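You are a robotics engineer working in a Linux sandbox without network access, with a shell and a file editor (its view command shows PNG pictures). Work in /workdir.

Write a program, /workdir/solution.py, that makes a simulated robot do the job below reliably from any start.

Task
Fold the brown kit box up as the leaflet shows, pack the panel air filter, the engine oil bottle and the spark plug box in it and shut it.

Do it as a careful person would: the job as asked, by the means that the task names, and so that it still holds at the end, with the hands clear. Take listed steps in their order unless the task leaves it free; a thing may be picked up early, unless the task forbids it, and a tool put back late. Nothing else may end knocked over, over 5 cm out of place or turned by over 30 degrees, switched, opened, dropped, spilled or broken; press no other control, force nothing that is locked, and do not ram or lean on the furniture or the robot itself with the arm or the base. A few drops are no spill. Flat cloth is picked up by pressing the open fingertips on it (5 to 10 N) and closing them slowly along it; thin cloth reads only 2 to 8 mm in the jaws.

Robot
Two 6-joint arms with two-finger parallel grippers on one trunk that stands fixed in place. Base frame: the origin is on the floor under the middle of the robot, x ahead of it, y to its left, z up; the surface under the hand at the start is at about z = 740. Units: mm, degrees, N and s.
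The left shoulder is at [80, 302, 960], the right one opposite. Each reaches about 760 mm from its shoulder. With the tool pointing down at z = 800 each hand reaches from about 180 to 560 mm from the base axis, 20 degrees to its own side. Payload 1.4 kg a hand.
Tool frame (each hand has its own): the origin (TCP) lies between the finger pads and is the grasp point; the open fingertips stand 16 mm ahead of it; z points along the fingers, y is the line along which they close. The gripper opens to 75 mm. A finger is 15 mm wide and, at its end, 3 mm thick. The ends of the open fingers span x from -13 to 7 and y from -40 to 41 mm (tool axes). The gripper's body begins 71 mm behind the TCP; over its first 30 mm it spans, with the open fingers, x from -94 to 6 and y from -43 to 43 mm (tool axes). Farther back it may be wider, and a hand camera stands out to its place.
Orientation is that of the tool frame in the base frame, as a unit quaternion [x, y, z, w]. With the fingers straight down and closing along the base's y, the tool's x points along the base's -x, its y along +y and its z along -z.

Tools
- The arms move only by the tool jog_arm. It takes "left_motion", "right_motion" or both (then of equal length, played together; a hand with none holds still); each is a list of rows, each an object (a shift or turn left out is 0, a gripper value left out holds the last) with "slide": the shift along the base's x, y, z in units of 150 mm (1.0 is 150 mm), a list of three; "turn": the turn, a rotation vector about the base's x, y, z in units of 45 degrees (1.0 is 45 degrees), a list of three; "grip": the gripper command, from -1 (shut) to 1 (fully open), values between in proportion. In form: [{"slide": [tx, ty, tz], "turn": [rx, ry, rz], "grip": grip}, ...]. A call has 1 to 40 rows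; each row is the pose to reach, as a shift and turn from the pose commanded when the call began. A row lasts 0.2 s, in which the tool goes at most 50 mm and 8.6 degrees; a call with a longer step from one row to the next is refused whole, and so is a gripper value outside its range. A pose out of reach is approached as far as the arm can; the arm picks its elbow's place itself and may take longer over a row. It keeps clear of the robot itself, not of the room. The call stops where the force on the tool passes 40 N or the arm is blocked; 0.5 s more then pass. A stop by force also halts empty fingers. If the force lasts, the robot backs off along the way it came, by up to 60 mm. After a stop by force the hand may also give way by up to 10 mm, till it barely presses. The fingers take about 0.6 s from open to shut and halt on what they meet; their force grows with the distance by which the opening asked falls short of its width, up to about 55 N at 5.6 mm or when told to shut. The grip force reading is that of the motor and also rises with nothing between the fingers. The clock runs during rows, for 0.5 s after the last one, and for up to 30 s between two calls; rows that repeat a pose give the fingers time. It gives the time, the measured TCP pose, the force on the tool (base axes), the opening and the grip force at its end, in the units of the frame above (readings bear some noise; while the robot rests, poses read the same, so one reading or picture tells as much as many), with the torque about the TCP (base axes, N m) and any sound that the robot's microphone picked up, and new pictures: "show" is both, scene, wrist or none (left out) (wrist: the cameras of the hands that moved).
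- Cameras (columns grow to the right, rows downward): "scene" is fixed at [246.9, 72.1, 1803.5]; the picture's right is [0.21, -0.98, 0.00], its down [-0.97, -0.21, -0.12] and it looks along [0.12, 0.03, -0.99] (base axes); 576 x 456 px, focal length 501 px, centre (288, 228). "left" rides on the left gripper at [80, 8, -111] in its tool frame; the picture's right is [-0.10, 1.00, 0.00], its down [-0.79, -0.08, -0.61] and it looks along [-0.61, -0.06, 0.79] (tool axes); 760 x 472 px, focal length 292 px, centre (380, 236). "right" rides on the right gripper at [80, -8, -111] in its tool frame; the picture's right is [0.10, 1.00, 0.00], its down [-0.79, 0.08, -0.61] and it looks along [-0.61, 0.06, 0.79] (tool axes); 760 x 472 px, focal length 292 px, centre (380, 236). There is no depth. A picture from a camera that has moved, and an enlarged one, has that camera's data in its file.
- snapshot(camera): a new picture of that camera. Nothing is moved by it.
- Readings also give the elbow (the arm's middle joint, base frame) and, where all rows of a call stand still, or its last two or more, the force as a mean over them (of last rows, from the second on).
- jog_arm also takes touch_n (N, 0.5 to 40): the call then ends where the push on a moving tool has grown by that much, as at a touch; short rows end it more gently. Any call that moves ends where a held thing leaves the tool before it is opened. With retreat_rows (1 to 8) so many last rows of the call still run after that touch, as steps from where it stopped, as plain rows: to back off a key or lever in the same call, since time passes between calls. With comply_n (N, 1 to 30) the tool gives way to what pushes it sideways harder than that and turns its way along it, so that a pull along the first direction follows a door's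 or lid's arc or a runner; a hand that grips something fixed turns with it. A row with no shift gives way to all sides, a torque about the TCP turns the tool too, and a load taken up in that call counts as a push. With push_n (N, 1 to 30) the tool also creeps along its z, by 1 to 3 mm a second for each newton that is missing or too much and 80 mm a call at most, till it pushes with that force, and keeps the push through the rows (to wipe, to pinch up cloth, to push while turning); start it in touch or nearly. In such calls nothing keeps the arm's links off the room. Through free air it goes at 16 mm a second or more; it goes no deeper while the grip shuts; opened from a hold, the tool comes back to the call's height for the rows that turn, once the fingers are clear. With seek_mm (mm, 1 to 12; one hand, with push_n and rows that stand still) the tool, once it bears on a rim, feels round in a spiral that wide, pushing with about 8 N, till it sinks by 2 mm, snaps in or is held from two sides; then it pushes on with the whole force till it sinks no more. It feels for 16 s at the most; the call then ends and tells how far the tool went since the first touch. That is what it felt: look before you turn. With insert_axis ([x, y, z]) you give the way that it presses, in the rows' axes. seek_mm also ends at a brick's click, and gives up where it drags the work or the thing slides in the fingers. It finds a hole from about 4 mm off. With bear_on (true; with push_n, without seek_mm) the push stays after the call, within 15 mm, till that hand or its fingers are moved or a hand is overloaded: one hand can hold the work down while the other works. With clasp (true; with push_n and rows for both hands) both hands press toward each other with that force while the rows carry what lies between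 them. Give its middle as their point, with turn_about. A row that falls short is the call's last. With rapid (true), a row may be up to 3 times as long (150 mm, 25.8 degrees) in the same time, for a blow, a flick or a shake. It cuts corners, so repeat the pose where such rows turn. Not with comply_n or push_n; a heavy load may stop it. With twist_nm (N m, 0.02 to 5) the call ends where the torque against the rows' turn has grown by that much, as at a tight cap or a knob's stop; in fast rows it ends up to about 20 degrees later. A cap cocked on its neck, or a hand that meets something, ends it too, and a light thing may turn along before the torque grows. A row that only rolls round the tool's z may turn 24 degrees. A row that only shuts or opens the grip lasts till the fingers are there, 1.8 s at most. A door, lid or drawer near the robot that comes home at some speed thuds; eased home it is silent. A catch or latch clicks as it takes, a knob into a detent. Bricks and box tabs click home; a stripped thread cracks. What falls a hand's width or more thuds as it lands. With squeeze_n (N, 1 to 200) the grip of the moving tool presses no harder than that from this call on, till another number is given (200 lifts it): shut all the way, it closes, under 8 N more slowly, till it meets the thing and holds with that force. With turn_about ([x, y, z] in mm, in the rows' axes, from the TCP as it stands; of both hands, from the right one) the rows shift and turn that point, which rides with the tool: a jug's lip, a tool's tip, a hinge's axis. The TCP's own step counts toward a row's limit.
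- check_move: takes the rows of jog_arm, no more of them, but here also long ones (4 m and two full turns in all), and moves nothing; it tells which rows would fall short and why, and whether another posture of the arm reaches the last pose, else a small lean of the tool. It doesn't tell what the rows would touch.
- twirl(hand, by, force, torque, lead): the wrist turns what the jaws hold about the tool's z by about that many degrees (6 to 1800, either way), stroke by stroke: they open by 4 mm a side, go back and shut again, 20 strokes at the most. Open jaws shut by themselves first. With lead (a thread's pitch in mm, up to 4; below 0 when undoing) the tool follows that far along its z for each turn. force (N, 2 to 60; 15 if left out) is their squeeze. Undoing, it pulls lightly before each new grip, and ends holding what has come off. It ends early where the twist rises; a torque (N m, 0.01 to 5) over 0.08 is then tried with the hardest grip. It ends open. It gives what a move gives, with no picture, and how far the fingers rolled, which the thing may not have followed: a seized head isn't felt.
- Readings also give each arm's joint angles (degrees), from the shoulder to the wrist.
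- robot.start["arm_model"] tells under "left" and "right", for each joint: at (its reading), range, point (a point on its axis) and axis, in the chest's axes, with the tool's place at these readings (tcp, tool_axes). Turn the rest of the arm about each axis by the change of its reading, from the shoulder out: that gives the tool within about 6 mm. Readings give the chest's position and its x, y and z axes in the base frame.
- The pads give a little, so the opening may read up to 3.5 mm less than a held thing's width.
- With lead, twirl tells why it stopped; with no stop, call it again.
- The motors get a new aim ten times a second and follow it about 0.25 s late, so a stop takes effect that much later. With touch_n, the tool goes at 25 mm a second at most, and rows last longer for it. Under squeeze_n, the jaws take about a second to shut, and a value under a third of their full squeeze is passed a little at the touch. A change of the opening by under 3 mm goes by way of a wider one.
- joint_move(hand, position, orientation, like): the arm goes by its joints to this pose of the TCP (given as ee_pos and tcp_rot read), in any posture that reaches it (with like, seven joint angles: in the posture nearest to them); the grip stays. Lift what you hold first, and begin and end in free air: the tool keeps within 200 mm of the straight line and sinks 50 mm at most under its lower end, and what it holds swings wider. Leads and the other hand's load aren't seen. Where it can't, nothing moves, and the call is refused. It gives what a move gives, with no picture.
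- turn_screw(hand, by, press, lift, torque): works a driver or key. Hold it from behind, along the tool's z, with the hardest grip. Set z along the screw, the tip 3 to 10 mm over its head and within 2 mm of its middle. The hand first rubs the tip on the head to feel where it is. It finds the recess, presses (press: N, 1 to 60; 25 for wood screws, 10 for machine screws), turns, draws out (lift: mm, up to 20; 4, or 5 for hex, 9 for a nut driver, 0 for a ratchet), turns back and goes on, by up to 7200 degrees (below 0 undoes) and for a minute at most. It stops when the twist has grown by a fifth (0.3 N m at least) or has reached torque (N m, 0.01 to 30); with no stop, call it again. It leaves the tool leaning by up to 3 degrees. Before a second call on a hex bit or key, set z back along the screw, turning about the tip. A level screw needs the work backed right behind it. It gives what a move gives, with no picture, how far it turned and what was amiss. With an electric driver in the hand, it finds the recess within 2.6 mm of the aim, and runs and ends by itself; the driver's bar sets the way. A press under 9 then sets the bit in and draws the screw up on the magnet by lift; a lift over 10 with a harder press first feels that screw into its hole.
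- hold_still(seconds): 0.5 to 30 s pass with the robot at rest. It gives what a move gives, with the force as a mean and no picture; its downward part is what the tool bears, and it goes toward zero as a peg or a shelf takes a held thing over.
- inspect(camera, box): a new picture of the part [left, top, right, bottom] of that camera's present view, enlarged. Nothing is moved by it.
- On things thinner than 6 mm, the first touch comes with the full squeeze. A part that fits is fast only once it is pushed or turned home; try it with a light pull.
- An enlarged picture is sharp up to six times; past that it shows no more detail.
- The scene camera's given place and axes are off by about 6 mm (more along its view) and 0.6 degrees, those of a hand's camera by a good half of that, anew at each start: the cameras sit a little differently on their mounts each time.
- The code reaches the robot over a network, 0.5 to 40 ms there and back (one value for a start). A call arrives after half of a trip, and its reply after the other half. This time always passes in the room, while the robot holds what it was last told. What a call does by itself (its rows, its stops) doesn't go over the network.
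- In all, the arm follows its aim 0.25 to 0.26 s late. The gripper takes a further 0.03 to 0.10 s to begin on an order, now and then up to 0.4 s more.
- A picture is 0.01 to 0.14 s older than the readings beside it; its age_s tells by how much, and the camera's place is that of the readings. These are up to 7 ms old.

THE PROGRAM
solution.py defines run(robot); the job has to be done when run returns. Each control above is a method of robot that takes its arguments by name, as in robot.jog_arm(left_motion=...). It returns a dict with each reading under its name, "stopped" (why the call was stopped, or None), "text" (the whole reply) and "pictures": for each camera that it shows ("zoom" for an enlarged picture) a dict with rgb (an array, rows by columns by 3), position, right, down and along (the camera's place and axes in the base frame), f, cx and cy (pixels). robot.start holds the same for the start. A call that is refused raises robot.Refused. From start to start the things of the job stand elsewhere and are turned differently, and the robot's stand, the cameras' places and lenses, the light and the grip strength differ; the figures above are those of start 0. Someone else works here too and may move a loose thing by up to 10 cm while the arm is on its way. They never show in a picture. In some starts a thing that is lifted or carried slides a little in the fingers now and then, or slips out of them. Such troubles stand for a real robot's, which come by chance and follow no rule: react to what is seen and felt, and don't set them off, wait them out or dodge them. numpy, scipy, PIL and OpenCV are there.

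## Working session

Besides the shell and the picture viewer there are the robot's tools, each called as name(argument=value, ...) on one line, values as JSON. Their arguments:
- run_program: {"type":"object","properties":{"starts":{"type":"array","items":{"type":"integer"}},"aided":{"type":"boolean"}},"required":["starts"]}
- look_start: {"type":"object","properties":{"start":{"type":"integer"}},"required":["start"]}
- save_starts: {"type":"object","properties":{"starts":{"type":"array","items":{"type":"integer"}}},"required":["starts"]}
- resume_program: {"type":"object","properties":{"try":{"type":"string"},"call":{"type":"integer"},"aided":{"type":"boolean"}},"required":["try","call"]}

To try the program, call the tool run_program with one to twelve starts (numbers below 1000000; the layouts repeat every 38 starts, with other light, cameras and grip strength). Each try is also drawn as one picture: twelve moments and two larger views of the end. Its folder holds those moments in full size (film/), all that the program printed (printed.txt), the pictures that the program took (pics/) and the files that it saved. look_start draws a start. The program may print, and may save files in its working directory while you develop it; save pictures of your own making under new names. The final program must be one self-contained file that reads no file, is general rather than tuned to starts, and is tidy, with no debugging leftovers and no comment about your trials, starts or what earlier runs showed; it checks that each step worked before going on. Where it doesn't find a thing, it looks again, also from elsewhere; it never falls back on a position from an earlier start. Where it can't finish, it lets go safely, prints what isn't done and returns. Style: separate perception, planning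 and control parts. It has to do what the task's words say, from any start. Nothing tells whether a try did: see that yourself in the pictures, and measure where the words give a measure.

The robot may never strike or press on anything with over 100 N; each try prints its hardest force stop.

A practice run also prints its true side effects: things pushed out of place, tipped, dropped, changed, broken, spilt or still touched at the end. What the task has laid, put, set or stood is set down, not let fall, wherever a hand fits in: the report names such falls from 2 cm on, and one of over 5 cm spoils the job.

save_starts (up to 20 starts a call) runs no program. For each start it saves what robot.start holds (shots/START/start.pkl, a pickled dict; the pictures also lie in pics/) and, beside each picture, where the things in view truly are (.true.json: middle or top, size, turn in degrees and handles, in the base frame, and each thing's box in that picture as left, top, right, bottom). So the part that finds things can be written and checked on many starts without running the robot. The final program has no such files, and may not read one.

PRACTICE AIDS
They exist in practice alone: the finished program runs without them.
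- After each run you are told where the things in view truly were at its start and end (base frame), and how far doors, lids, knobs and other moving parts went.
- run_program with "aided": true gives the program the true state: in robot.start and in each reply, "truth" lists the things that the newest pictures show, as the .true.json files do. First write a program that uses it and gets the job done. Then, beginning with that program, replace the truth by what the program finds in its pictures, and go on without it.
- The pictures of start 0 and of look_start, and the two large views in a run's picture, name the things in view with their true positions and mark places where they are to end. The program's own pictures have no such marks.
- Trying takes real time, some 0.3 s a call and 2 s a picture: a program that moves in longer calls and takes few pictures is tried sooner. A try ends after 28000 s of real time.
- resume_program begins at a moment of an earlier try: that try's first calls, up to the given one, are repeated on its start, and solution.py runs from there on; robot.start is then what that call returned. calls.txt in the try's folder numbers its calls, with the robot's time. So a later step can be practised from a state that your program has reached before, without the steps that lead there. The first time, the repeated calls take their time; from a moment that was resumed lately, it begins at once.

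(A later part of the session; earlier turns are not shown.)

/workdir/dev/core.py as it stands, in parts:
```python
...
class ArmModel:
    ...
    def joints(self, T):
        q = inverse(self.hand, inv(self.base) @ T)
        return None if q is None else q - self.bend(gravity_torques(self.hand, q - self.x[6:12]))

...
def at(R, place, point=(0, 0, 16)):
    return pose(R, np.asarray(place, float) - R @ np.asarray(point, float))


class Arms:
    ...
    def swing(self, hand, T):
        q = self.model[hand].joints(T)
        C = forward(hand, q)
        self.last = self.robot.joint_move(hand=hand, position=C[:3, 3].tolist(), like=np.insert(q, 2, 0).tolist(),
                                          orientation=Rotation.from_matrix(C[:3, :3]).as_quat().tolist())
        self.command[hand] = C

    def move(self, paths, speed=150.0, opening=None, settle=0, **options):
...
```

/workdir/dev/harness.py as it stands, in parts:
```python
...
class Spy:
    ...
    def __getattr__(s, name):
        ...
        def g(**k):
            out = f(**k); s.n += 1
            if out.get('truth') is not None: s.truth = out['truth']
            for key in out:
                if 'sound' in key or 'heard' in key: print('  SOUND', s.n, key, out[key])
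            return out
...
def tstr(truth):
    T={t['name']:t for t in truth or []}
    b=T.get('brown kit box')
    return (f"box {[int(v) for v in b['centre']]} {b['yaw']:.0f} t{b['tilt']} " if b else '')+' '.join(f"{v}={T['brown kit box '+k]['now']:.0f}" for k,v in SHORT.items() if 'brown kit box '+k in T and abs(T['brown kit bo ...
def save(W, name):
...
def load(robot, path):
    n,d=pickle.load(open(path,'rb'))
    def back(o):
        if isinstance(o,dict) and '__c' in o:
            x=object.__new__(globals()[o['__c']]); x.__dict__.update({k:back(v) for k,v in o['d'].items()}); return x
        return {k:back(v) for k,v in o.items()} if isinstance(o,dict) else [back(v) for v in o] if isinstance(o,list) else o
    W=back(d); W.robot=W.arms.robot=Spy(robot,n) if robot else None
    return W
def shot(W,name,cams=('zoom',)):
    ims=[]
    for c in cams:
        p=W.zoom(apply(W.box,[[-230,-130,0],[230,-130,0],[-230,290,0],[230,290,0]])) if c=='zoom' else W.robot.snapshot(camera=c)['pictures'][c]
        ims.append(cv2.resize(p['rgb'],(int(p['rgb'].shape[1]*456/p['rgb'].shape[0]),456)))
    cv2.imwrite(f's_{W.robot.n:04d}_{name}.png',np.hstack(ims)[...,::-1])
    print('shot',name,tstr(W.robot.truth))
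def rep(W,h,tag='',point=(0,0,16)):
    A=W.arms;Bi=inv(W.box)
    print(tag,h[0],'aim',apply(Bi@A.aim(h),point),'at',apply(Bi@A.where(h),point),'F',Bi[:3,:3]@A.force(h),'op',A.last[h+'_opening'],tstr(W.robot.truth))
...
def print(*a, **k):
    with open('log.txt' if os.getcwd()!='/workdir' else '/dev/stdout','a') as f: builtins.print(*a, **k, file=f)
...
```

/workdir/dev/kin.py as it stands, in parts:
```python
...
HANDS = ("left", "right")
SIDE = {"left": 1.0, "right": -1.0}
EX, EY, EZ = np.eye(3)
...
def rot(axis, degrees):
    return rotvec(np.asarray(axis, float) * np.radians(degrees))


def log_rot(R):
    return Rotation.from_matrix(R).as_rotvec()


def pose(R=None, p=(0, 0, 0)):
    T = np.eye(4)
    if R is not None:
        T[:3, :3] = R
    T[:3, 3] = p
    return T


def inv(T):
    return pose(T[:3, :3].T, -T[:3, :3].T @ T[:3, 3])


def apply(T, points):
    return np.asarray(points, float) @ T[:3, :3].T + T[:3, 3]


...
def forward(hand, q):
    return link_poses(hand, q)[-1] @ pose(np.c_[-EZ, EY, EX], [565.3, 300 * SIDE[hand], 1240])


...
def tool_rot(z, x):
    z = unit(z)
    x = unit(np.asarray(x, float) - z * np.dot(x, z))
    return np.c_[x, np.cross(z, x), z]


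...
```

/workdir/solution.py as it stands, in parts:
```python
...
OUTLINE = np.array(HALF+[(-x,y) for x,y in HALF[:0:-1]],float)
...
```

```bash
cd /workdir; ./lg
```

```text
runs/014_start20
[ 69.7  71.1  61.5  77.5 133.6  13.4]
[ 69.2  65.7  62.4  81.5 133.9  12.8]
[ 64.1  63.5  60.5  81.  135.9   6.2]
[ 58.9  68.6  57.2  73.8 137.6  -0.9]
 r aim [  50.  -104.1  -16.4] at [  73.6 -131.5    8. ] F [-2.5  1.5  4. ] op 74.9 box [370, 24, 741] -102 t0 F=0 Ro=0
top 15 r aim [  50.  -105.4   12.4] at [  74.5 -132.7   27.8] F [-3.4  0.3 -1.4] op 74.9 box [370, 24, 741] -102 t0 F=0 Ro=0
back box [370, 24, 741] -102 t0 F=0 Ro=0
later box [371, 24, 741] -102 t0 F=0 Ro=0
top 30 r aim [  50.  -100.6   24. ] at [  74.1 -129.    38.3] F [-0.5 -0.3 -1.5] op 74.9 box [371, 24, 741] -102 t0 F=0 Ro=0
back box [371, 24, 741] -102 t0 F=0 Ro=0
later box [371, 24, 741] -102 t0 F=0 Lo=0 Ro=0
top 45 r aim [ 50.  -92.9  33.9] at [  74.7 -121.2   49.8] F [-0.9 -0.1 -1.5] op 74.9 box [371, 24, 741] -102 t0 F=0 Lo=0 Ro=0
back box [371, 24, 741] -102 t0 F=0 Lo=0 Ro=0
later box [371, 24, 741] -102 t0 F=0 Lo=0 Ro=0
top 60 r aim [ 50.  -83.   41.6] at [  75.  -112.1   56.6] F [-2.9 -0.2 -1.2] op 74.9 box [371, 24, 741] -102 t0 F=0 Lo=0 Ro=0
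back box [371, 23, 741] -102 t0 F=0 Lo=0 Ro=0
later box [371, 23, 741] -102 t0 F=0 Lo=0 Ro=0
top 90 r aim [ 50. -59.  48.] at [ 74.9 -88.2  63.7] F [-3.2 -0.  -0.9] op 74.9 box [371, 23, 741] -102 t0 F=0 Lo=0 Ro=0
back box [371, 23, 741] -102 t0 F=0 Lo=0 Ro=0
later box [371, 23, 741] -102 t0 F=0 LBe=0 Lo=0 Ro=0
top 120 r aim [ 50.  -35.   41.6] at [ 73.9 -62.6  58.5] F [ 2.5 -0.3  0.8] op 74.9 box [371, 23, 741] -102 t0 F=0 LBe=0 Lo=0 Ro=0
shot a box [371, 23, 741] -102 t0 F=0 LBe=0 Lo=0 Ro=0
back box [371, 23, 741] -102 t0 F=0 LBe=0 Lo=0 Ro=0
later box [371, 23, 741] -102 t0 F=0 LBe=0 Lo=0 Ro=0
top 150 r aim [ 50.  -17.4  24. ] at [ 75.6 -46.1  48.3] F [ 1.6 -5.9  5.8] op 74.9 box [371, 23, 741] -102 t0 F=0 LBe=0 Lo=0 Ro=0
back box [371, 23, 741] -102 t0 F=0 LBe=0 Lo=0 Ro=0
later box [371, 22, 741] -102 t0 F=0 LBe=0 Lo=0 Ro=0
top 165 r aim [ 50.  -12.6  12.4] at [ 77.5 -38.3  44.6] F [  5.  -13.2  12.6] op 74.9 box [371, 22, 741] -102 t0 F=0 LBe=0 Lo=0 Ro=0
back box [372, 22, 741] -102 t0 F=0 LBe=0 Lo=0 Ro=0
later box [372, 22, 741] -102 t0 F=0 LBe=0 Lo=0 Ro=0
later box [372, 22, 741] -102 t0 F=0 LBe=0 Lo=0 Ro=0
shot a box [372, 22, 741] -102 t0 F=0 LBe=0 Lo=0 Ro=0
real 213
```

View /workdir/runs/014_start20/film.png

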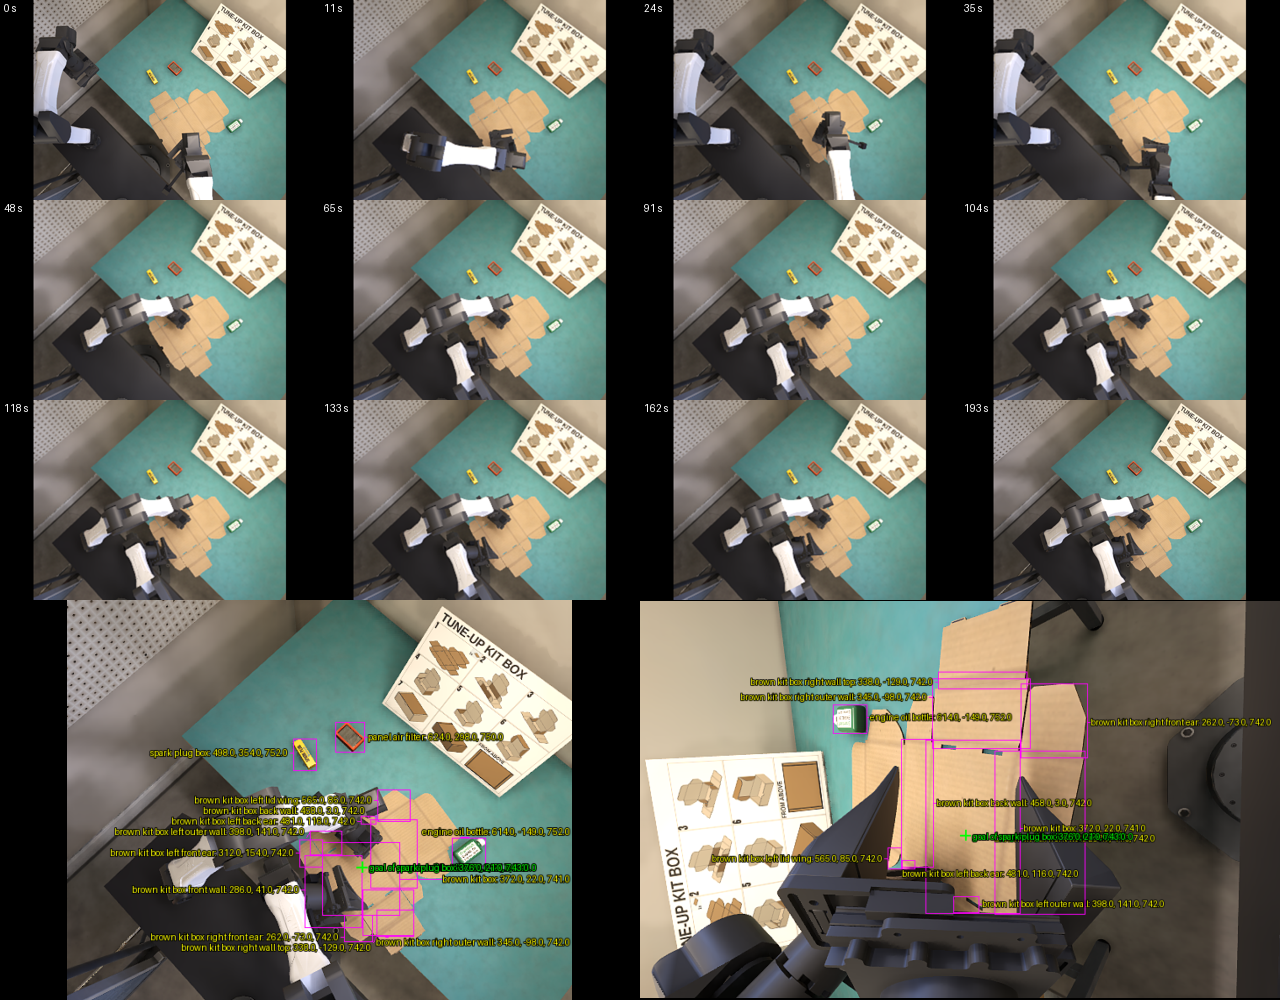

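```bash
cd /workdir; cat > dev/e6.py <<'E'
def main(robot):
    W=load(robot,'/workdir/runs/013_start20/ck_hold.pkl');A=W.arms;robot=W.robot;B=W.box
    h='right'
    R=rot(EX,45)@rot(EY,-25)@tool_rot(-EZ,EX)
    pt=(0,-37.5*np.sign(R[2,1]),16)
    P=lambda a,r=48:B@at(R,[50,-59-r*np.cos(np.radians(a)),r*np.sin(np.radians(a))],pt)
    A.swing(h,pose(None,[0,-150,0])@P(50,120));print(A.last['text'][:300]);rep(W,h,'',pt)
    for T in [P(50,120),P(10,80),P(-15,80),P(-20)]:
        C=A.command[h];G=forward(h,A.model[h].joints(T))
        t=time.time()
        r=robot.check_move(right_motion=[{"slide": ((G[:3, 3] - C[:3, 3]) / 150).tolist(),"turn": (log_rot(G[:3, :3] @ C[:3, :3].T) / (np.pi / 4)).tolist()}])
        print('CHECK',time.time()-t,{k:v for k,v in r.items() if k not in('truth','pictures')})
        A.move({h:T});print(A.last['text'][:400].replace('\n',' | '));rep(W,h,'',pt)
    print(A.last.keys())
    print(A.last['text'][-600:])
E
./mk dev/e6.py
```

```text
(no output)
```

resume_program(try="013_start20", call=41, aided=true)

```text
start 20: the program ran to its end; ended at 55 s after 10 calls; force stops 0; side effects: kit box is still touched; kit box front is still touched; picture: runs/015_start20/film.png
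truly, at the start (base frame, mm): brown kit box middle [395.0, 50.0, 741.0], turned -103.0 degrees; panel air filter middle [624.0, 298.0, 750.0], turned 89.0 degrees; brown kit box inside top [399.0, 49.0, 743.0], turned -103.0 degrees; engine oil bottle middle [614.0, -149.0, 752.0], turned -11.0 degrees; spark plug box middle [498.0, 354.0, 752.0], turned 75.0 degrees; brown kit box right front ear middle [284.0, -43.0, 741.0], turned to -0.0 degrees (shut 90.0, open 0.0); brown kit box right outer wall middle [367.0, -69.0, 741.0], turned to -0.0 degrees (shut 90.0, open 0.0); brown kit box right wall top middle [360.0, -100.0, 741.0], turned to 0.0 degrees (shut 90.0, open 0.0); brown kit box front wall middle [310.0, 70.0, 741.0], turned to 0.0 degrees (shut 90.0, open 0.0); brown kit box right inner wall middle [353.0, -131.0, 741.0], turned to 0.0 degrees (shut 90.0, open 0.0); brown kit box right back ear middle [453.0, -82.0, 741.0], turned to 0.0 degrees (shut 90.0, open 0.0); brown kit box back wall middle [481.0, 30.0, 741.0], turned to -0.0 degrees (shut 90.0, open 0.0); brown kit box left front ear middle [337.0, 183.0, 741.0], turned to -0.0 degrees (shut 90.0, open 0.0); brown kit box left outer wall middle [423.0, 170.0, 741.0], turned to -0.0 degrees (shut 90.0, open 0.0); brown kit box right lid wing middle [543.0, -90.0, 741.0], turned to 0.0 degrees (shut 90.0, open 0.0); brown kit box left wall top middle [431.0, 201.0, 741.0], turned to 0.0 degrees (shut 90.0, open 0.0)
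truly, at the end (base frame, mm): brown kit box middle [374.0, 22.0, 741.0], turned -100.0 degrees; panel air filter middle [624.0, 298.0, 750.0], turned 89.0 degrees; brown kit box inside top [378.0, 21.0, 743.0], turned -100.0 degrees; engine oil bottle middle [614.0, -149.0, 752.0], turned -11.0 degrees; spark plug box middle [498.0, 354.0, 752.0], turned 75.0 degrees; brown kit box left outer wall middle [396.0, 142.0, 742.0], turned to 0.0 degrees (shut 90.0, open 0.0); brown kit box right front ear middle [269.0, -77.0, 742.0], turned to 0.0 degrees (shut 90.0, open 0.0); brown kit box left back ear middle [480.0, 121.0, 742.0], turned to 0.0 degrees (shut 90.0, open 0.0); brown kit box front wall middle [288.0, 37.0, 741.0], turned to -0.0 degrees (shut 90.0, open 0.0); brown kit box back wall middle [461.0, 6.0, 741.0], turned to 0.0 degrees (shut 90.0, open 0.0); brown kit box right outer wall middle [353.0, -99.0, 742.0], turned to 0.1 degrees (shut 90.0, open 0.0); brown kit box left front ear middle [309.0, 151.0, 742.0], turned to 0.1 degrees (shut 90.0, open 0.0); brown kit box right wall top middle [347.0, -131.0, 742.0], turned to -0.0 degrees (shut 90.0, open 0.0); brown kit box left lid wing middle [565.0, 93.0, 742.0], turned to 0.0 degrees (shut 90.0, open 0.0); brown kit box right inner wall middle [341.0, -162.0, 742.0], turned to -0.0 degrees (shut 90.0, open 0.0); brown kit box lid middle [546.0, -9.0, 742.0], turned to -0.0 degrees (shut 90.0, open 0.0)
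truly, parts that move: brown kit box right front ear turns from 90 (shut) to 0 (open) degrees: -0 at the start, -0 to -0 on the way, 0 at the end; brown kit box right outer wall turns from 90 (shut) to 0 (open) degrees: -0 at the start, -0 to 0.1 on the way, 0.1 at the end; brown kit box right wall top turns from 90 (shut) to 0 (open) degrees: 0 at the start, 0 to 0 on the way, -0 at the end; brown kit box front wall turns from 90 (shut) to 0 (open) degrees: 0 at the start, 0 to 0.1 on the way, -0 at the end; brown kit box right inner wall turns from 90 (shut) to 0 (open) degrees: 0 at the start, 0 to 0 on the way, -0 at the end; brown kit box right back ear turns from 90 (shut) to 0 (open) degrees: 0 at the start, 0 to 0 on the way, 0 at the end; brown kit box back wall turns from 90 (shut) to 0 (open) degrees: -0 at the start, -0 to -0 on the way, 0 at the end; brown kit box left front ear turns from 90 (shut) to 0 (open) degrees: -0 at the start, -0 to 0.1 on the way, 0.1 at the end
```

```bash
cd /workdir; cat $(ls -d runs/* | tail -1)/log.txt | cut -c1-700
```

```text
clock: 50.4
left_ee_pos: [417.5, 96.4, 756.2]
left_tcp_rot: [0.676, 0.688, -0.204, 0.169]
left_wrist_force: [-1.5, 5.4, 19.3]
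left_ft_torque: [0.04, -0.1, -0.08]
left_opening: 19.8
left_grip_force: 0.0
left_joint angles: [23.2, 41.1, 0.0, 103.4, 24.9, 61.0, -63.0]
left_elbow: [238.0, 224.0, 1158.8]

 r aim [ 196.7 -105.    91.9] at [ 196.5 -105.9   91.2] F [3.2 0.5 0.6] op 74.9 box [370, 25, 741] -102 t0 F=0
CHECK 0.28260278701782227 {'stopped': None, 'text': 'right hand would fall short: row 1 (row 1: joint 4 at its end (1 is at the shoulder); short by 23.0 mm and 0.0 degrees; no clear posture reaches the last pose from here; it does with the tool turned by [13.0, 7.0, 4.0] degrees about the base axes)', 'right hand would fall short': 'row 1 (row 1: joint 4 at its end (1 is at the shoulder); short by 23.0 mm and 0.0 degrees; no clear posture reaches the last pose from here; it does with the tool turned by [13.0, 7.0, 4.0] degrees about the base axes)'}
clock: 52.2 | left_ee_pos: [417.6, 96.3, 756.2] | left_tcp_rot: [0.676, 0.688, -0.204, 0.169] | left_wrist_force: [-2.4, 4.3, 18.8] | left_ft_torque: [0.09, -0.09, 0.02] | left_opening: 19.8 | left_grip_force: 0.0 | left_joint angles: [23.2, 41.1, 0.0, 103.4, 24.9, 61.0, -63.0] | left_elbow: [238.0, 224.0, 1158.8] | right_ee_pos: [253.2, -24.2, 880.6] | right_tcp_rot: [-0.51, 0.743, -0.428, 0.062] | right_wrist_force: 
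 r aim [  50.  -136.1   91.9] at [  72.6 -131.    92.6] F [ 3.2 -0.2  0.6] op 74.9 box [370, 25, 741] -102 t0 F=0 Ro=0
CHECK 0.05883979797363281 {'stopped': None, 'text': 'every row is in reach', 'every row is in reach': ''}
clock: 53.3 | left_ee_pos: [417.6, 96.3, 756.2] | left_tcp_rot: [0.676, 0.688, -0.204, 0.169] | left_wrist_force: [-2.7, 4.4, 18.7] | left_ft_torque: [0.05, -0.11, -0.02] | left_opening: 19.8 | left_grip_force: 0.0 | left_joint angles: [23.2, 41.1, 0.0, 103.4, 24.9, 61.0, -63.0] | left_elbow: [238.0, 224.0, 1158.8] | right_ee_pos: [251.9, -23.1, 802.7] | right_tcp_rot: [-0.51, 0.743, -0.43, 0.06] | right_wrist_force: [
 r aim [  50.  -137.8   13.9] at [  72.8 -131.9   14.6] F [1.2 1.  1.5] op 74.9 box [370, 24, 741] -102 t0 F=0 Ro=0
CHECK 0.07498979568481445 {'stopped': None, 'text': "right hand would fall short: row 1 (row 1: the arm would meet the robot's body; short by 21.0 mm and 0.0 degrees; no clear posture reaches the last pose from here; it does with the tool turned by [-2.0, 10.0, -11.0] degrees about the base axes)", 'right hand would fall short': "row 1 (row 1: the arm would meet the robot's body; short by 21.0 mm and 0.0 degrees; no clear posture reaches the last pose from here; it does with the tool turned by [-2.0, 10.0, -11.0] degrees about the base axes)"}
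clock: 54.0 | left_ee_pos: [417.6, 96.3, 756.2] | left_tcp_rot: [0.676, 0.688, -0.204, 0.169] | left_wrist_force: [-2.7, 5.5, 18.2] | left_ft_torque: [0.09, -0.09, -0.03] | left_opening: 19.8 | left_grip_force: 0.1 | left_joint angles: [23.2, 41.1, 0.0, 103.4, 24.9, 61.0, -63.0] | left_elbow: [238.0, 224.0, 1158.8] | right_ee_pos: [252.5, -24.3, 795.7] | right_tcp_rot: [-0.509, 0.743, -0.431, 0.056] | right_wrist_force
 r aim [  50.  -136.3  -20.7] at [  74.  -131.1    7.6] F [2.7 0.4 5.1] op 74.9 box [370, 24, 741] -102 t0 F=0 Ro=0
CHECK 0.0673680305480957 {'stopped': None, 'text': 'every row is in reach', 'every row is in reach': ''}
clock: 54.9 | left_ee_pos: [419.4, 95.1, 756.3] | left_tcp_rot: [0.676, 0.687, -0.204, 0.173] | left_wrist_force: [-2.5, 4.7, 16.3] | left_ft_torque: [-0.02, -0.05, -0.04] | left_opening: 19.8 | left_grip_force: 0.0 | left_joint angles: [23.2, 41.2, 0.0, 103.4, 24.4, 60.8, -63.0] | left_elbow: [238.0, 224.0, 1158.8] | right_ee_pos: [279.1, -33.9, 793.1] | right_tcp_rot: [-0.511, 0.743, -0.43, 0.046] | right_wrist_force
 r aim [  50.  -104.1  -16.4] at [  78.4 -102.9    6.1] F [-2.7 -0.9 -0.5] op 74.9 box [374, 22, 741] -100 t0 LFe=0 Ro=0
dict_keys(['stopped', 'text', 'clock', 'left_ee_pos', 'left_tcp_rot', 'left_wrist_force', 'left_ft_torque', 'left_opening', 'left_grip_force', 'left_joint angles', 'left_elbow', 'right_ee_pos', 'right_tcp_rot', 'right_wrist_force', 'right_ft_torque', 'right_opening', 'right_grip_force', 'right_joint angles', 'right_elbow', "right joints allow a turn about the tool's z of", 'the right wrist leant on something, up to 9 N', 'chest position', 'chest axes', 'truth', 'pictures'])
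 angles: [23.2, 41.2, 0.0, 103.4, 24.4, 60.8, -63.0]
left_elbow: [238.0, 224.0, 1158.8]
right_ee_pos: [279.1, -33.9, 793.1]
right_tcp_rot: [-0.511, 0.743, -0.43, 0.046]
right_wrist_force: [-0.3, 2.8, -0.5]
right_ft_torque: [-0.01, 0.04, -0.06]
right_opening: 74.9
right_grip_force: 0.0
right_joint angles: [68.7, 62.6, 0.0, 74.1, 73.8, 133.5, 12.0]
right_elbow: [152.0, -63.1, 1082.1]
right joints allow a turn about the tool's z of: [20.0, -30.0]
the right wrist leant on something, up to 9 N
chest position: [-0.1, -0.0, 960.0]
chest axes: [[1.0, 0.0, 0.0003], [0.0, 1.0, 0.0], [-0.0003, 0.0, 1.0]]
real 6
```

```bash
cd /workdir; python3 - <<'E'
s=open('dev/harness.py').read()
s=s.replace("""                if 'sound' in key or 'heard' in key: print('  SOUND', s.n, key, out[key])""","""                if name!='check_move' and not key.startswith(('left_','right_','chest','text','truth','pictures','clock','stopped')) and 'joints allow' not in key: print('  NOTE', s.n, key, out[key])""")
s=s.replace("abs(T['brown kit box '+k]['now'])>0)","abs(T['brown kit box '+k]['now'])>0.6)")
open('dev/harness.py','w').write(s)
E
cat > dev/e7.py <<'E'
def main(robot):
    W=load(robot,'/workdir/runs/013_start20/ck_cal.pkl');A=W.arms;robot=W.robot;B=W.box
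    def P(h,x,z,tilt=20,y=-83):
        s=-SIDE[h]
        R=rot(EY,s*tilt)@tool_rot(-EZ,-EY)
        return B@at(R,[s*x,y,z],pt(h))
    pt=lambda h:(0,37.5*SIDE[h],16)
    arc=lambda h,a,r,tilt=20:P(h,90+r*np.cos(np.radians(a)),r*np.sin(np.radians(a)),tilt)
    for h in HANDS: print(A.model[h].joints(P(h,160,0)),A.model[h].joints(arc(h,130,45,45)),apply(inv(B)@P(h,160,0),[0,0,16]))
    if robot is None: return
    robot.snapshot(camera='scene')
    for h in HANDS: A.swing(h,P(h,160,70))
    def both(f,tag,**k):
        A.move({h:f(h) for h in HANDS},settle=3,**k)
        for h in HANDS: rep(W,h,tag,pt(h))
    both(lambda h:P(h,155,8),'above')
    both(lambda h:P(h,155,-3.5),'down',speed=40)
    both(lambda h:P(h,135,-3.5),'in',speed=40)
    shot(W,'in',HANDS)
    both(lambda h:[arc(h,a,45) for a in (0,10,20)],'20',speed=40)
    both(lambda h:[arc(h,a,45) for a in (30,40)],'40',speed=40)
    shot(W,'40',HANDS)
    both(lambda h:[arc(h,a,40,30) for a in (50,60)],'60',speed=40)
    both(lambda h:[arc(h,a,40,30) for a in (40,15)],'back',speed=40)
    both(lambda h:[arc(h,a,40,40) for a in (40,65,90)],'90',speed=40)
    both(lambda h:[arc(h,a,40,40) for a in (65,40,15)],'back',speed=40)
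    both(lambda h:[arc(h,a,40,55) for a in (40,65,90,120)],'120',speed=40)
    shot(W,'120',HANDS)
    both(lambda h:[arc(h,a,40,50) for a in (90,65,40,20)],'back',speed=40)
    for k in range(3):
        robot.hold_still(seconds=20);print(tstr(robot.truth))
E
./mk dev/e7.py; python3 -c "import solution as s; s.main(None)"
```

```text
[  9.4  35.6 112.3  36.   69.1  -4. ] [ 13.2  34.3 112.8  35.2  43.9   0.2] [-124.8  -83.    12.8]
[ 33.5  28.1 127.   13.2  75.6  48.9] [ 36.2  28.2 129.4 -12.   61.8  59.5] [124.8 -83.   12.8]
```

resume_program(try="013_start20", call=34, aided=true)

```text
start 20: the program ran to its end; ended at 127 s after 24 calls; force stops 0; side effects: none; picture: runs/016_start20/film.png
truly, at the start (base frame, mm): brown kit box middle [395.0, 50.0, 741.0], turned -103.0 degrees; panel air filter middle [624.0, 298.0, 750.0], turned 89.0 degrees; brown kit box inside top [399.0, 49.0, 743.0], turned -103.0 degrees; engine oil bottle middle [614.0, -149.0, 752.0], turned -11.0 degrees; spark plug box middle [498.0, 354.0, 752.0], turned 75.0 degrees; brown kit box right front ear middle [284.0, -43.0, 741.0], turned to -0.0 degrees (shut 90.0, open 0.0); brown kit box right outer wall middle [367.0, -69.0, 741.0], turned to -0.0 degrees (shut 90.0, open 0.0); brown kit box right wall top middle [360.0, -100.0, 741.0], turned to 0.0 degrees (shut 90.0, open 0.0); brown kit box front wall middle [310.0, 70.0, 741.0], turned to 0.0 degrees (shut 90.0, open 0.0); brown kit box right inner wall middle [353.0, -131.0, 741.0], turned to 0.0 degrees (shut 90.0, open 0.0); brown kit box right back ear middle [453.0, -82.0, 741.0], turned to 0.0 degrees (shut 90.0, open 0.0); brown kit box back wall middle [481.0, 30.0, 741.0],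 turned to -0.0 degrees (shut 90.0, open 0.0); brown kit box left front ear middle [337.0, 183.0, 741.0], turned to -0.0 degrees (shut 90.0, open 0.0); brown kit box left outer wall middle [423.0, 170.0, 741.0], turned to -0.0 degrees (shut 90.0, open 0.0); brown kit box right lid wing middle [543.0, -90.0, 741.0], turned to 0.0 degrees (shut 90.0, open 0.0); brown kit box left wall top middle [431.0, 201.0, 741.0], turned to 0.0 degrees (shut 90.0, open 0.0)
truly, at the end (base frame, mm): brown kit box middle [396.0, 51.0, 742.0], turned -106.0 degrees; panel air filter middle [624.0, 298.0, 750.0], turned 89.0 degrees; brown kit box inside top [400.0, 50.0, 743.0], turned -106.0 degrees; engine oil bottle middle [614.0, -149.0, 752.0], turned -11.0 degrees; spark plug box middle [498.0, 354.0, 752.0], turned 75.0 degrees; brown kit box right front ear middle [281.0, -37.0, 742.0], turned to -0.0 degrees (shut 90.0, open 0.0); brown kit box left front ear middle [344.0, 187.0, 742.0], turned to -0.0 degrees (shut 90.0, open 0.0); brown kit box right outer wall middle [363.0, -67.0, 742.0], turned to 0.0 degrees (shut 90.0, open 0.0); brown kit box right wall top middle [354.0, -98.0, 742.0], turned to -0.0 degrees (shut 90.0, open 0.0); brown kit box left outer wall middle [429.0, 169.0, 742.0], turned to 0.6 degrees (shut 90.0, open 0.0); brown kit box left wall top middle [438.0, 201.0, 742.0], turned to 0.3 degrees (shut 90.0, open 0.0); brown kit box right inner wall middle [345.0, -128.0, 742.0], turned to -0.0 degrees (shut 90.0, open 0.0); brown kit box front wall middle [312.0, 75.0, 742.0], turned to 0.0 degrees (shut 90.0, open 0.0); brown kit box left inner wall middle [446.0, 231.0, 743.0], turned to 0.2 degrees (shut 90.0, open 0.0); brown kit box right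 back ear middle [448.0, -84.0, 742.0], turned to 0.0 degrees (shut 90.0, open 0.0); brown kit box left back ear middle [511.0, 140.0, 742.0], turned to 0.8 degrees (shut 90.0, open 0.0)
truly, parts that move: brown kit box right front ear turns from 90 (shut) to 0 (open) degrees: -0 at the start, -0 to 3.6 on the way, -0 at the end; brown kit box right outer wall turns from 90 (shut) to 0 (open) degrees: -0 at the start, -0 to -0 on the way, 0 at the end; brown kit box right wall top turns from 90 (shut) to 0 (open) degrees: 0 at the start, 0 to 0 on the way, -0 at the end; brown kit box front wall turns from 90 (shut) to 0 (open) degrees: 0 at the start, 0 to 0 on the way, 0 at the end; brown kit box right inner wall turns from 90 (shut) to 0 (open) degrees: 0 at the start, 0 to 0 on the way, -0 at the end; brown kit box right back ear turns from 90 (shut) to 0 (open) degrees: 0 at the start, 0 to 0 on the way, 0 at the end; brown kit box back wall turns from 90 (shut) to 0 (open) degrees: -0 at the start, -0 to -0 on the way, -0 at the end; brown kit box left front ear turns from 90 (shut) to 0 (open) degrees: -0 at the start, -0 to 2.4 on the way, -0 at the end
```

```bash
cd /workdir; ./lg
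```

```text
runs/016_start20
[  9.4  35.6 112.3  36.   69.1  -4. ] [ 13.2  34.3 112.8  35.2  43.9   0.2] [-124.8  -83.    12.8]
[ 33.5  28.1 127.   13.2  75.6  48.9] [ 36.2  28.2 129.4 -12.   61.8  59.5] [124.8 -83.   12.8]
  NOTE 35 taken 
above l aim [-155.   -83.1    8. ] at [-155.9  -82.8    7.3] F [-0.7 -0.1  1.2] op 74.9 box [395, 50, 741] -103 t0 
above r aim [155. -83.   8.] at [155.8 -82.6   8.9] F [0.  0.4 1.1] op 74.9 box [395, 50, 741] -103 t0 
down l aim [-155.   -83.1   -3.5] at [-156.1  -83.7   -2.2] F [-0.7 -0.   3.6] op 74.9 box [395, 50, 741] -103 t0 
down r aim [155.  -83.   -3.5] at [155.1 -82.9  -1.5] F [ 0.3 -0.1  1.3] op 74.9 box [395, 50, 741] -103 t0 
in l aim [-135.   -83.1   -3.5] at [-152.3  -84.    -2.5] F [-6.4  2.5  7.2] op 74.9 box [398, 57, 742] -104 t0 
in r aim [135.  -83.   -3.5] at [134.9 -83.2  -3.4] F [ 2.5 -1.2  1.4] op 74.9 box [398, 57, 742] -104 t0 
  NOTE 41 taken 
  NOTE 42 taken 
shot in box [398, 57, 742] -104 t0 
20 l aim [-132.3  -83.1   15.4] at [-143.2  -84.1   12.5] F [-2.8 -0.2 -1.9] op 74.9 box [394, 48, 750] -105 t2 LFe=2 RFe=4
20 r aim [132.3 -83.   15.4] at [142.4 -86.8  12.2] F [ 2.8  0.3 -1.8] op 74.9 box [394, 48, 750] -105 t2 LFe=2 RFe=4
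40 l aim [-124.5  -83.1   28.9] at [-127.2  -83.7   27. ] F [-0.3 -0.2 -1.6] op 74.9 box [396, 51, 742] -106 t0 LBe=1
40 r aim [124.5 -83.   28.9] at [128.3 -83.5  27. ] F [-0.1  0.6 -1.4] op 74.9 box [396, 51, 742] -106 t0 LBe=1
  NOTE 45 taken 
  NOTE 46 taken 
shot 40 box [396, 51, 742] -106 t0 LBe=1
60 l aim [-110.   -83.1   34.6] at [-112.   -83.4   33.1] F [-0.6  2.1 -1.1] op 74.9 box [396, 51, 742] -106 t0 LBe=1
60 r aim [110.  -83.   34.6] at [110.3 -82.5  33.1] F [ 0.8 -0.6 -0.8] op 74.9 box [396, 51, 742] -106 t0 LBe=1
back l aim [-128.6  -83.2   10.4] at [-128.7  -83.8   11.6] F [ 0.5 -1.   1.1] op 74.9 box [396, 51, 742] -106 t0 LBe=1
back r aim [128.7 -83.   10.3] at [129.7 -83.   11.6] F [-0.2 -0.5  1.3] op 74.9 box [396, 51, 742] -106 t0 LBe=1
90 l aim [-90.  -83.1  40. ] at [-91.5 -84.4  38.9] F [-1.2  2.7 -1.4] op 74.9 box [396, 51, 742] -106 t0 LBe=1
90 r aim [ 90. -83.  40.] at [ 89.2 -83.   40.6] F [ 1.5 -1.5  1. ] op 74.9 box [396, 51, 742] -106 t0 LBe=1
back l aim [-128.6  -83.    10.3] at [-127.8  -83.9   11.1] F [ 1.  -1.   1.1] op 74.9 box [396, 51, 742] -106 t0 LBe=1
back r aim [128.7 -83.   10.3] at [128.3 -82.8  11.3] F [-0.3 -0.   1.6] op 74.9 box [396, 51, 742] -106 t0 LBe=1
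120 l aim [-70.  -83.   34.6] at [-71.6 -83.8  33.2] F [-1.4  1.7 -0.7] op 74.9 box [396, 51, 742] -106 t0 
120 r aim [ 70.  -83.   34.6] at [ 70.1 -83.2  35.9] F [ 1.6 -1.1  1.8] op 74.9 box [396, 51, 742] -106 t0 
  NOTE 52 taken 
  NOTE 53 taken 
shot 120 box [396, 51, 742] -106 t0 
back l aim [-127.6  -83.    13.7] at [-127.2  -83.3   15. ] F [ 1.5 -1.9  1.2] op 74.9 box [396, 51, 742] -106 t0 LBe=1
back r aim [127.6 -83.   13.7] at [128.4 -82.6  13.8] F [0.1 0.1 1.3] op 74.9 box [396, 51, 742] -106 t0 LBe=1
box [396, 51, 742] -106 t0 LBe=1
box [396, 51, 742] -106 t0 LBe=1
box [396, 51, 742] -106 t0 LBe=1
real 59
```

View /workdir/tmp/a.png

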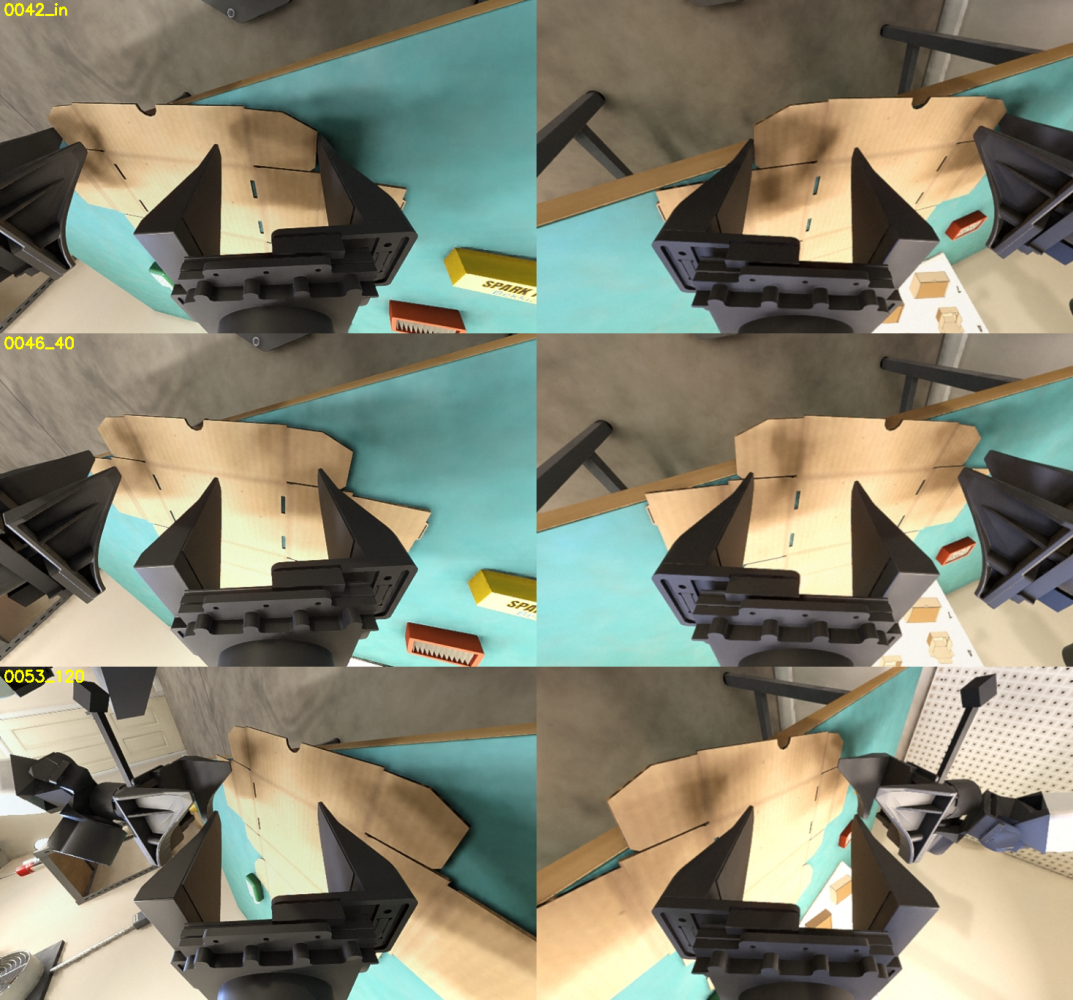

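```bash
cd /workdir; sed -i "s/'clock','stopped'))/'clock','stopped','taken'))/" dev/harness.py; cat tmp/lay.py | head -50; python3 tmp/lay.py 2>&1 | cut -c1-200 | head -45
```

```text
import sys;sys.path.insert(0,'.')
from solution import *
ims=[]
cell=6
Y,X=np.meshgrid(-np.arange(-780,780,cell),-np.arange(-1150,100,cell))
for s in range(38):
    d=pickle.load(open(f'shots/{s}/start.pkl','rb'));p=d['pictures']['scene']
    uv=project(p,apply(inv(cam_pose(p)),np.dstack([X,Y,X*0+740.]))).astype('f4')
    im=cv2.remap(p['rgb'],uv[...,0],uv[...,1],cv2.INTER_AREA)
    teal=cv2.morphologyEx(colour_masks(im)[1].astype('u1'),cv2.MORPH_OPEN,np.ones((3,3)))>0
    (cx,cy),(w,h),a=cv2.minAreaRect(np.c_[X[teal],Y[teal]].astype('f4'))
    if a>45: a-=90;w,h=h,w
    print(s,'edge %.0f ang %.1f w %.0f h %.0f cy %.0f'%(cx+cy*np.tan(np.radians(a))-w/2/np.cos(np.radians(a)),a,w,h,cy),end=' | ')
    for y in (300,-300): cv2.circle(im,((780-y)//cell,(1150-60)//cell),3,(255,0,0),-1)
    cv2.putText(im,str(s),(3,15),0,.5,(255,255,0));ims.append(im)
ims+=[ims[0]*0]*4
cv2.imwrite('tmp/a.png',np.vstack([np.hstack(ims[k:k+7]) for k in range(0,42,7)])[...,::-1])
0 edge 193 ang 0.9 w 701 h 1199 cy 64 | 1 edge 242 ang 0.4 w 703 h 1201 cy -58 | 2 edge 202 ang 0.0 w 702 h 978 cy 105 | 3 edge 152 ang 1.2 w 675 h 1115 cy 60 | 4 edge 352 ang 0.0 w 702 h 1200 cy -54 
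```

```bash
cd /workdir; python3 tmp/lay.py | tr '|' '\n' | awk 'NF{print $1,$3,$5}' > tmp/edges.txt; python3 - <<'E'
import sys;sys.path.insert(0,'.')
from solution import *
import json,glob
E={int(l.split()[0]):float(l.split()[1]) for l in open('tmp/edges.txt')}
for s in range(38):
    T={}
    for f in glob.glob(f'shots/{s}/pics/*.true.json'):
        d=json.load(open(f)); d=d if isinstance(d,list) else d.get('things',d)
        for t in d: T[t['name']]=t
    b=T.get('brown kit box')
    it=' '.join(f"{n[0]}({T[n]['centre'][0]:.0f},{T[n]['centre'][1]:.0f})" for n in('panel air filter','spark plug box','engine oil bottle') if n in T)
    if b:
        B=pose(rot(EZ,b['yaw']),b['centre']);P=apply(B,np.c_[OUTLINE,0*OUTLINE[:,0]])
        print(s,int(E[s]),[int(v) for v in b['centre'][:2]],int(b['yaw']),'over',int(E[s]-P[:,0].min()),it)
    else: print(s,E[s],it)
E
```

```text
0 193 [296, 149] -89 over 15 p(563,373) s(435,350) e(460,-225)
1 242 [417, -51] 91 over 109 p(596,143) s(413,407) e(429,-459)
2 202 [366, 91] 28 over 50 p(530,383) s(439,325) e(328,-378)
3 152 [272, 66] -81 over 10 p(427,298) s(324,475) e(490,-231)
4 352 [531, -28] 101 over 110 p(554,335) s(684,139) e(545,-376)
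5 334 [447, 116] -91 over 5 p(707,382) s(587,332) e(606,-219)
6 286 [499, -140] 5 over 7 p(565,255) s(465,367) e(361,-422)
7 249 [501, -46] 132 over 1 p(500,211) s(371,252) e(520,-410)
8 310 [441, -35] -117 over 24 p(589,245) s(448,241) e(386,-354)
9 293 [463, 31] -121 over -9 p(358,297) s(698,150) e(567,-331)
10 292 [417, 90] -85 over 0 p(695,277) s(433,381) e(597,-287)
11 161 [412, -45] -153 over -35 p(569,317) s(305,175) e(465,-371)
12 -68 [327, -94] -92 over -274 p(264,256) s(424,191) e(401,-337)
13 -71 [381, -143] -4 over -231 p(515,244) s(311,236) e(468,-388)
14 190 [386, 91] 119 over 81 p(497,335) s(272,364) e(344,-247)
15 256 [469, -19] -164 over 8 p(485,219) s(561,361) e(410,-314)
16 196 [349, -46] -108 over -8 p(292,293) s(573,160) e(431,-340)
17 -18 [374, -10] -64 over -237 p(529,340) s(422,408) e(402,-300)
18 152 [253, -5] -81 over 29 p(394,252) s(292,254) e(339,-368)
19 214 [384, -169] 83 over 118 p(436,116) s(335,245) e(469,-471)
20 286 [395, 50] -103 over 28 p(624,298) s(498,354) e(614,-149)
21 220 [500, 77] 169 over -58 p(545,303) s(386,291) e(602,-311)
22 196 [483, -96] 43 over -45 p(329,290) s(575,349) e(542,-378)
23 196 [405, 12] -105 over -68 p(370,349) s(395,505) e(518,-207)
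24 200 [434, 23] 121 over 40 p(576,286) s(524,413) e(384,-390)
25 196 [418, -51] -137 over -28 p(671,37) s(518,201) e(327,-282)
26 202 [351, -29] -103 over -11 p(518,199) s(294,295) e(455,-308)
27 -56 [361, -11] 42 over -178 p(426,366) s(270,320) e(282,-325)
28 300 [467, 11] 131 over 88 p(673,252) s(403,401) e(499,-359)
29 202 [475, -73] 50 over -14 p(337,267) s(505,257) e(259,-371)
30 250 [407, -93] -50 over 22 p(305,193) s(447,293) e(309,-330)
31 172 [382, 48] -114 over -57 p(502,385) s(293,289) e(481,-242)
32 148 [388, -102] 112 over 45 p(473,212) s(316,186) e(374,-400)
33 304 [459, -99] 49 over 100 p(490,309) s(631,279) e(573,-353)
34 310 [484, 0] 66 over 109 p(627,360) s(487,278) e(409,-356)
35 -98 [424, 38] 178 over -302 p(572,238) s(263,272) e(464,-325)
36 181 [393, -56] -39 over -11 p(364,364) s(277,227) e(433,-337)
37 -92 [426, -120] -72 over -373 p(604,187) s(412,183) e(424,-390)
```

View /workdir/tmp/a.png

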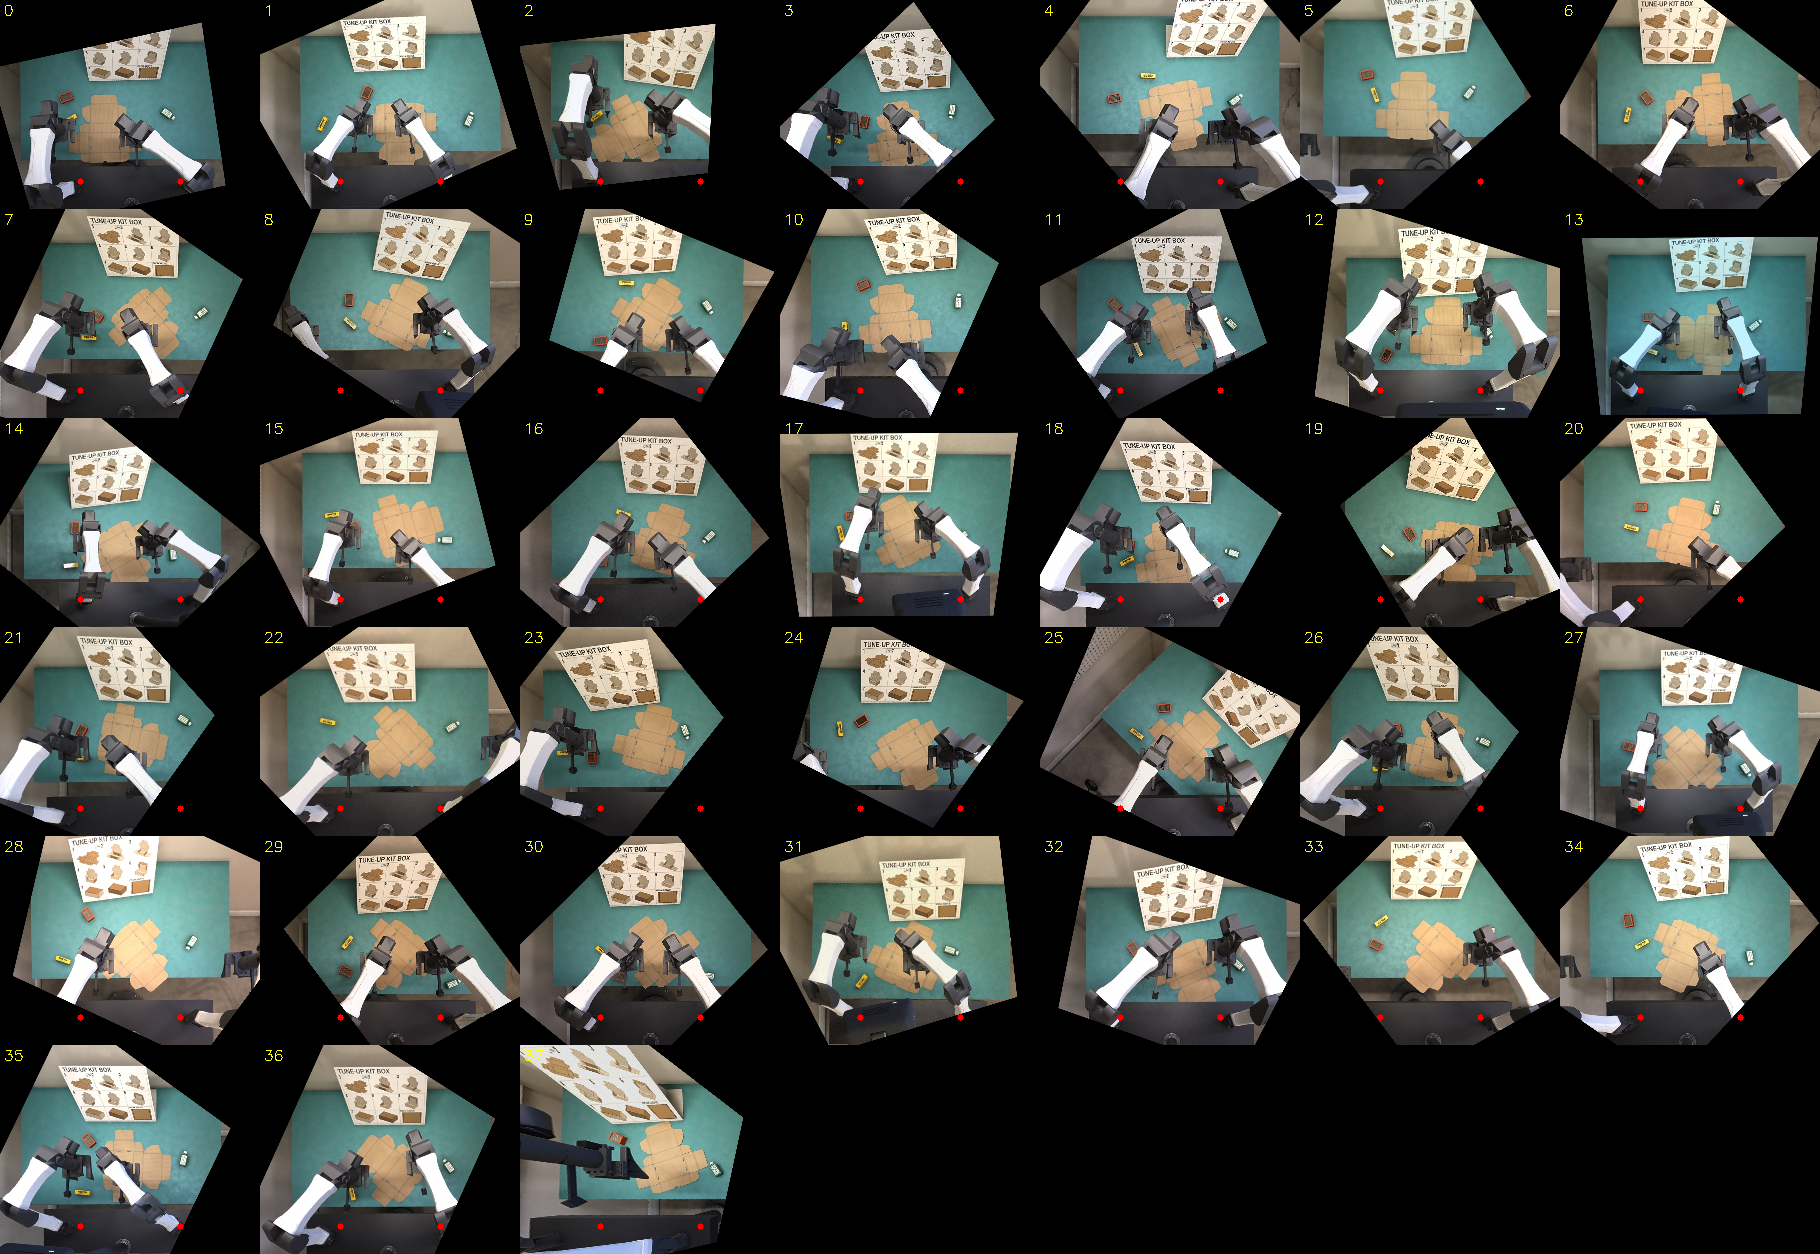

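```bash
cd /workdir; cat > dev/e5.py <<'E'
def main(robot):
    W=load(robot,'/workdir/runs/013_start20/ck_hold.pkl');A=W.arms;robot=W.robot;B=W.box
    h='right'
    R=rot(EY,55)@tool_rot(-EZ,-EY)
    pt=(0,-37.5,16)
    P=lambda a,r=42:B@at(R,[90+r*np.cos(np.radians(a)),-92,r*np.sin(np.radians(a))],pt)
    for a in (-20,30,90,160): print(A.model[h].joints(P(a)))
    if robot is None: return
    A.swing(h,P(50,120))
    robot.snapshot(camera='left')
    A.move({h:[P(10,75),P(-15,75),P(-30)]});rep(W,h,'',pt)
    low=-30
    for top in [0,15,30,45,60,90,120,140]:
        A.move({h:[P(a) for a in np.linspace(low,top,int((top-low)/8))]},speed=60,settle=4);rep(W,h,f'top {top}',pt)
        if top==120: shot(W,'a',(h,'left'))
        low=max(-30,top-100)
        A.move({h:[P(a) for a in np.linspace(top,low,int((top-low)/12))]},speed=100);print('back',tstr(robot.truth))
    robot.hold_still(seconds=10);print('later',tstr(robot.truth))
    robot.hold_still(seconds=30);print('later',tstr(robot.truth))
    shot(W,'a',(h,'left'))
E
./mk dev/e5.py; python3 -c "import solution as s; s.main(None)"
```

```text
[ 20.8  37.1 153.9 -45.8  45.8  49.2]
[ 21.4  25.4 154.7 -35.2  46.1  49.8]
[ 28.   21.6 150.4 -31.8  50.5  56.6]
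[ 34.1  32.6 144.5 -40.2  54.7  62. ]
```

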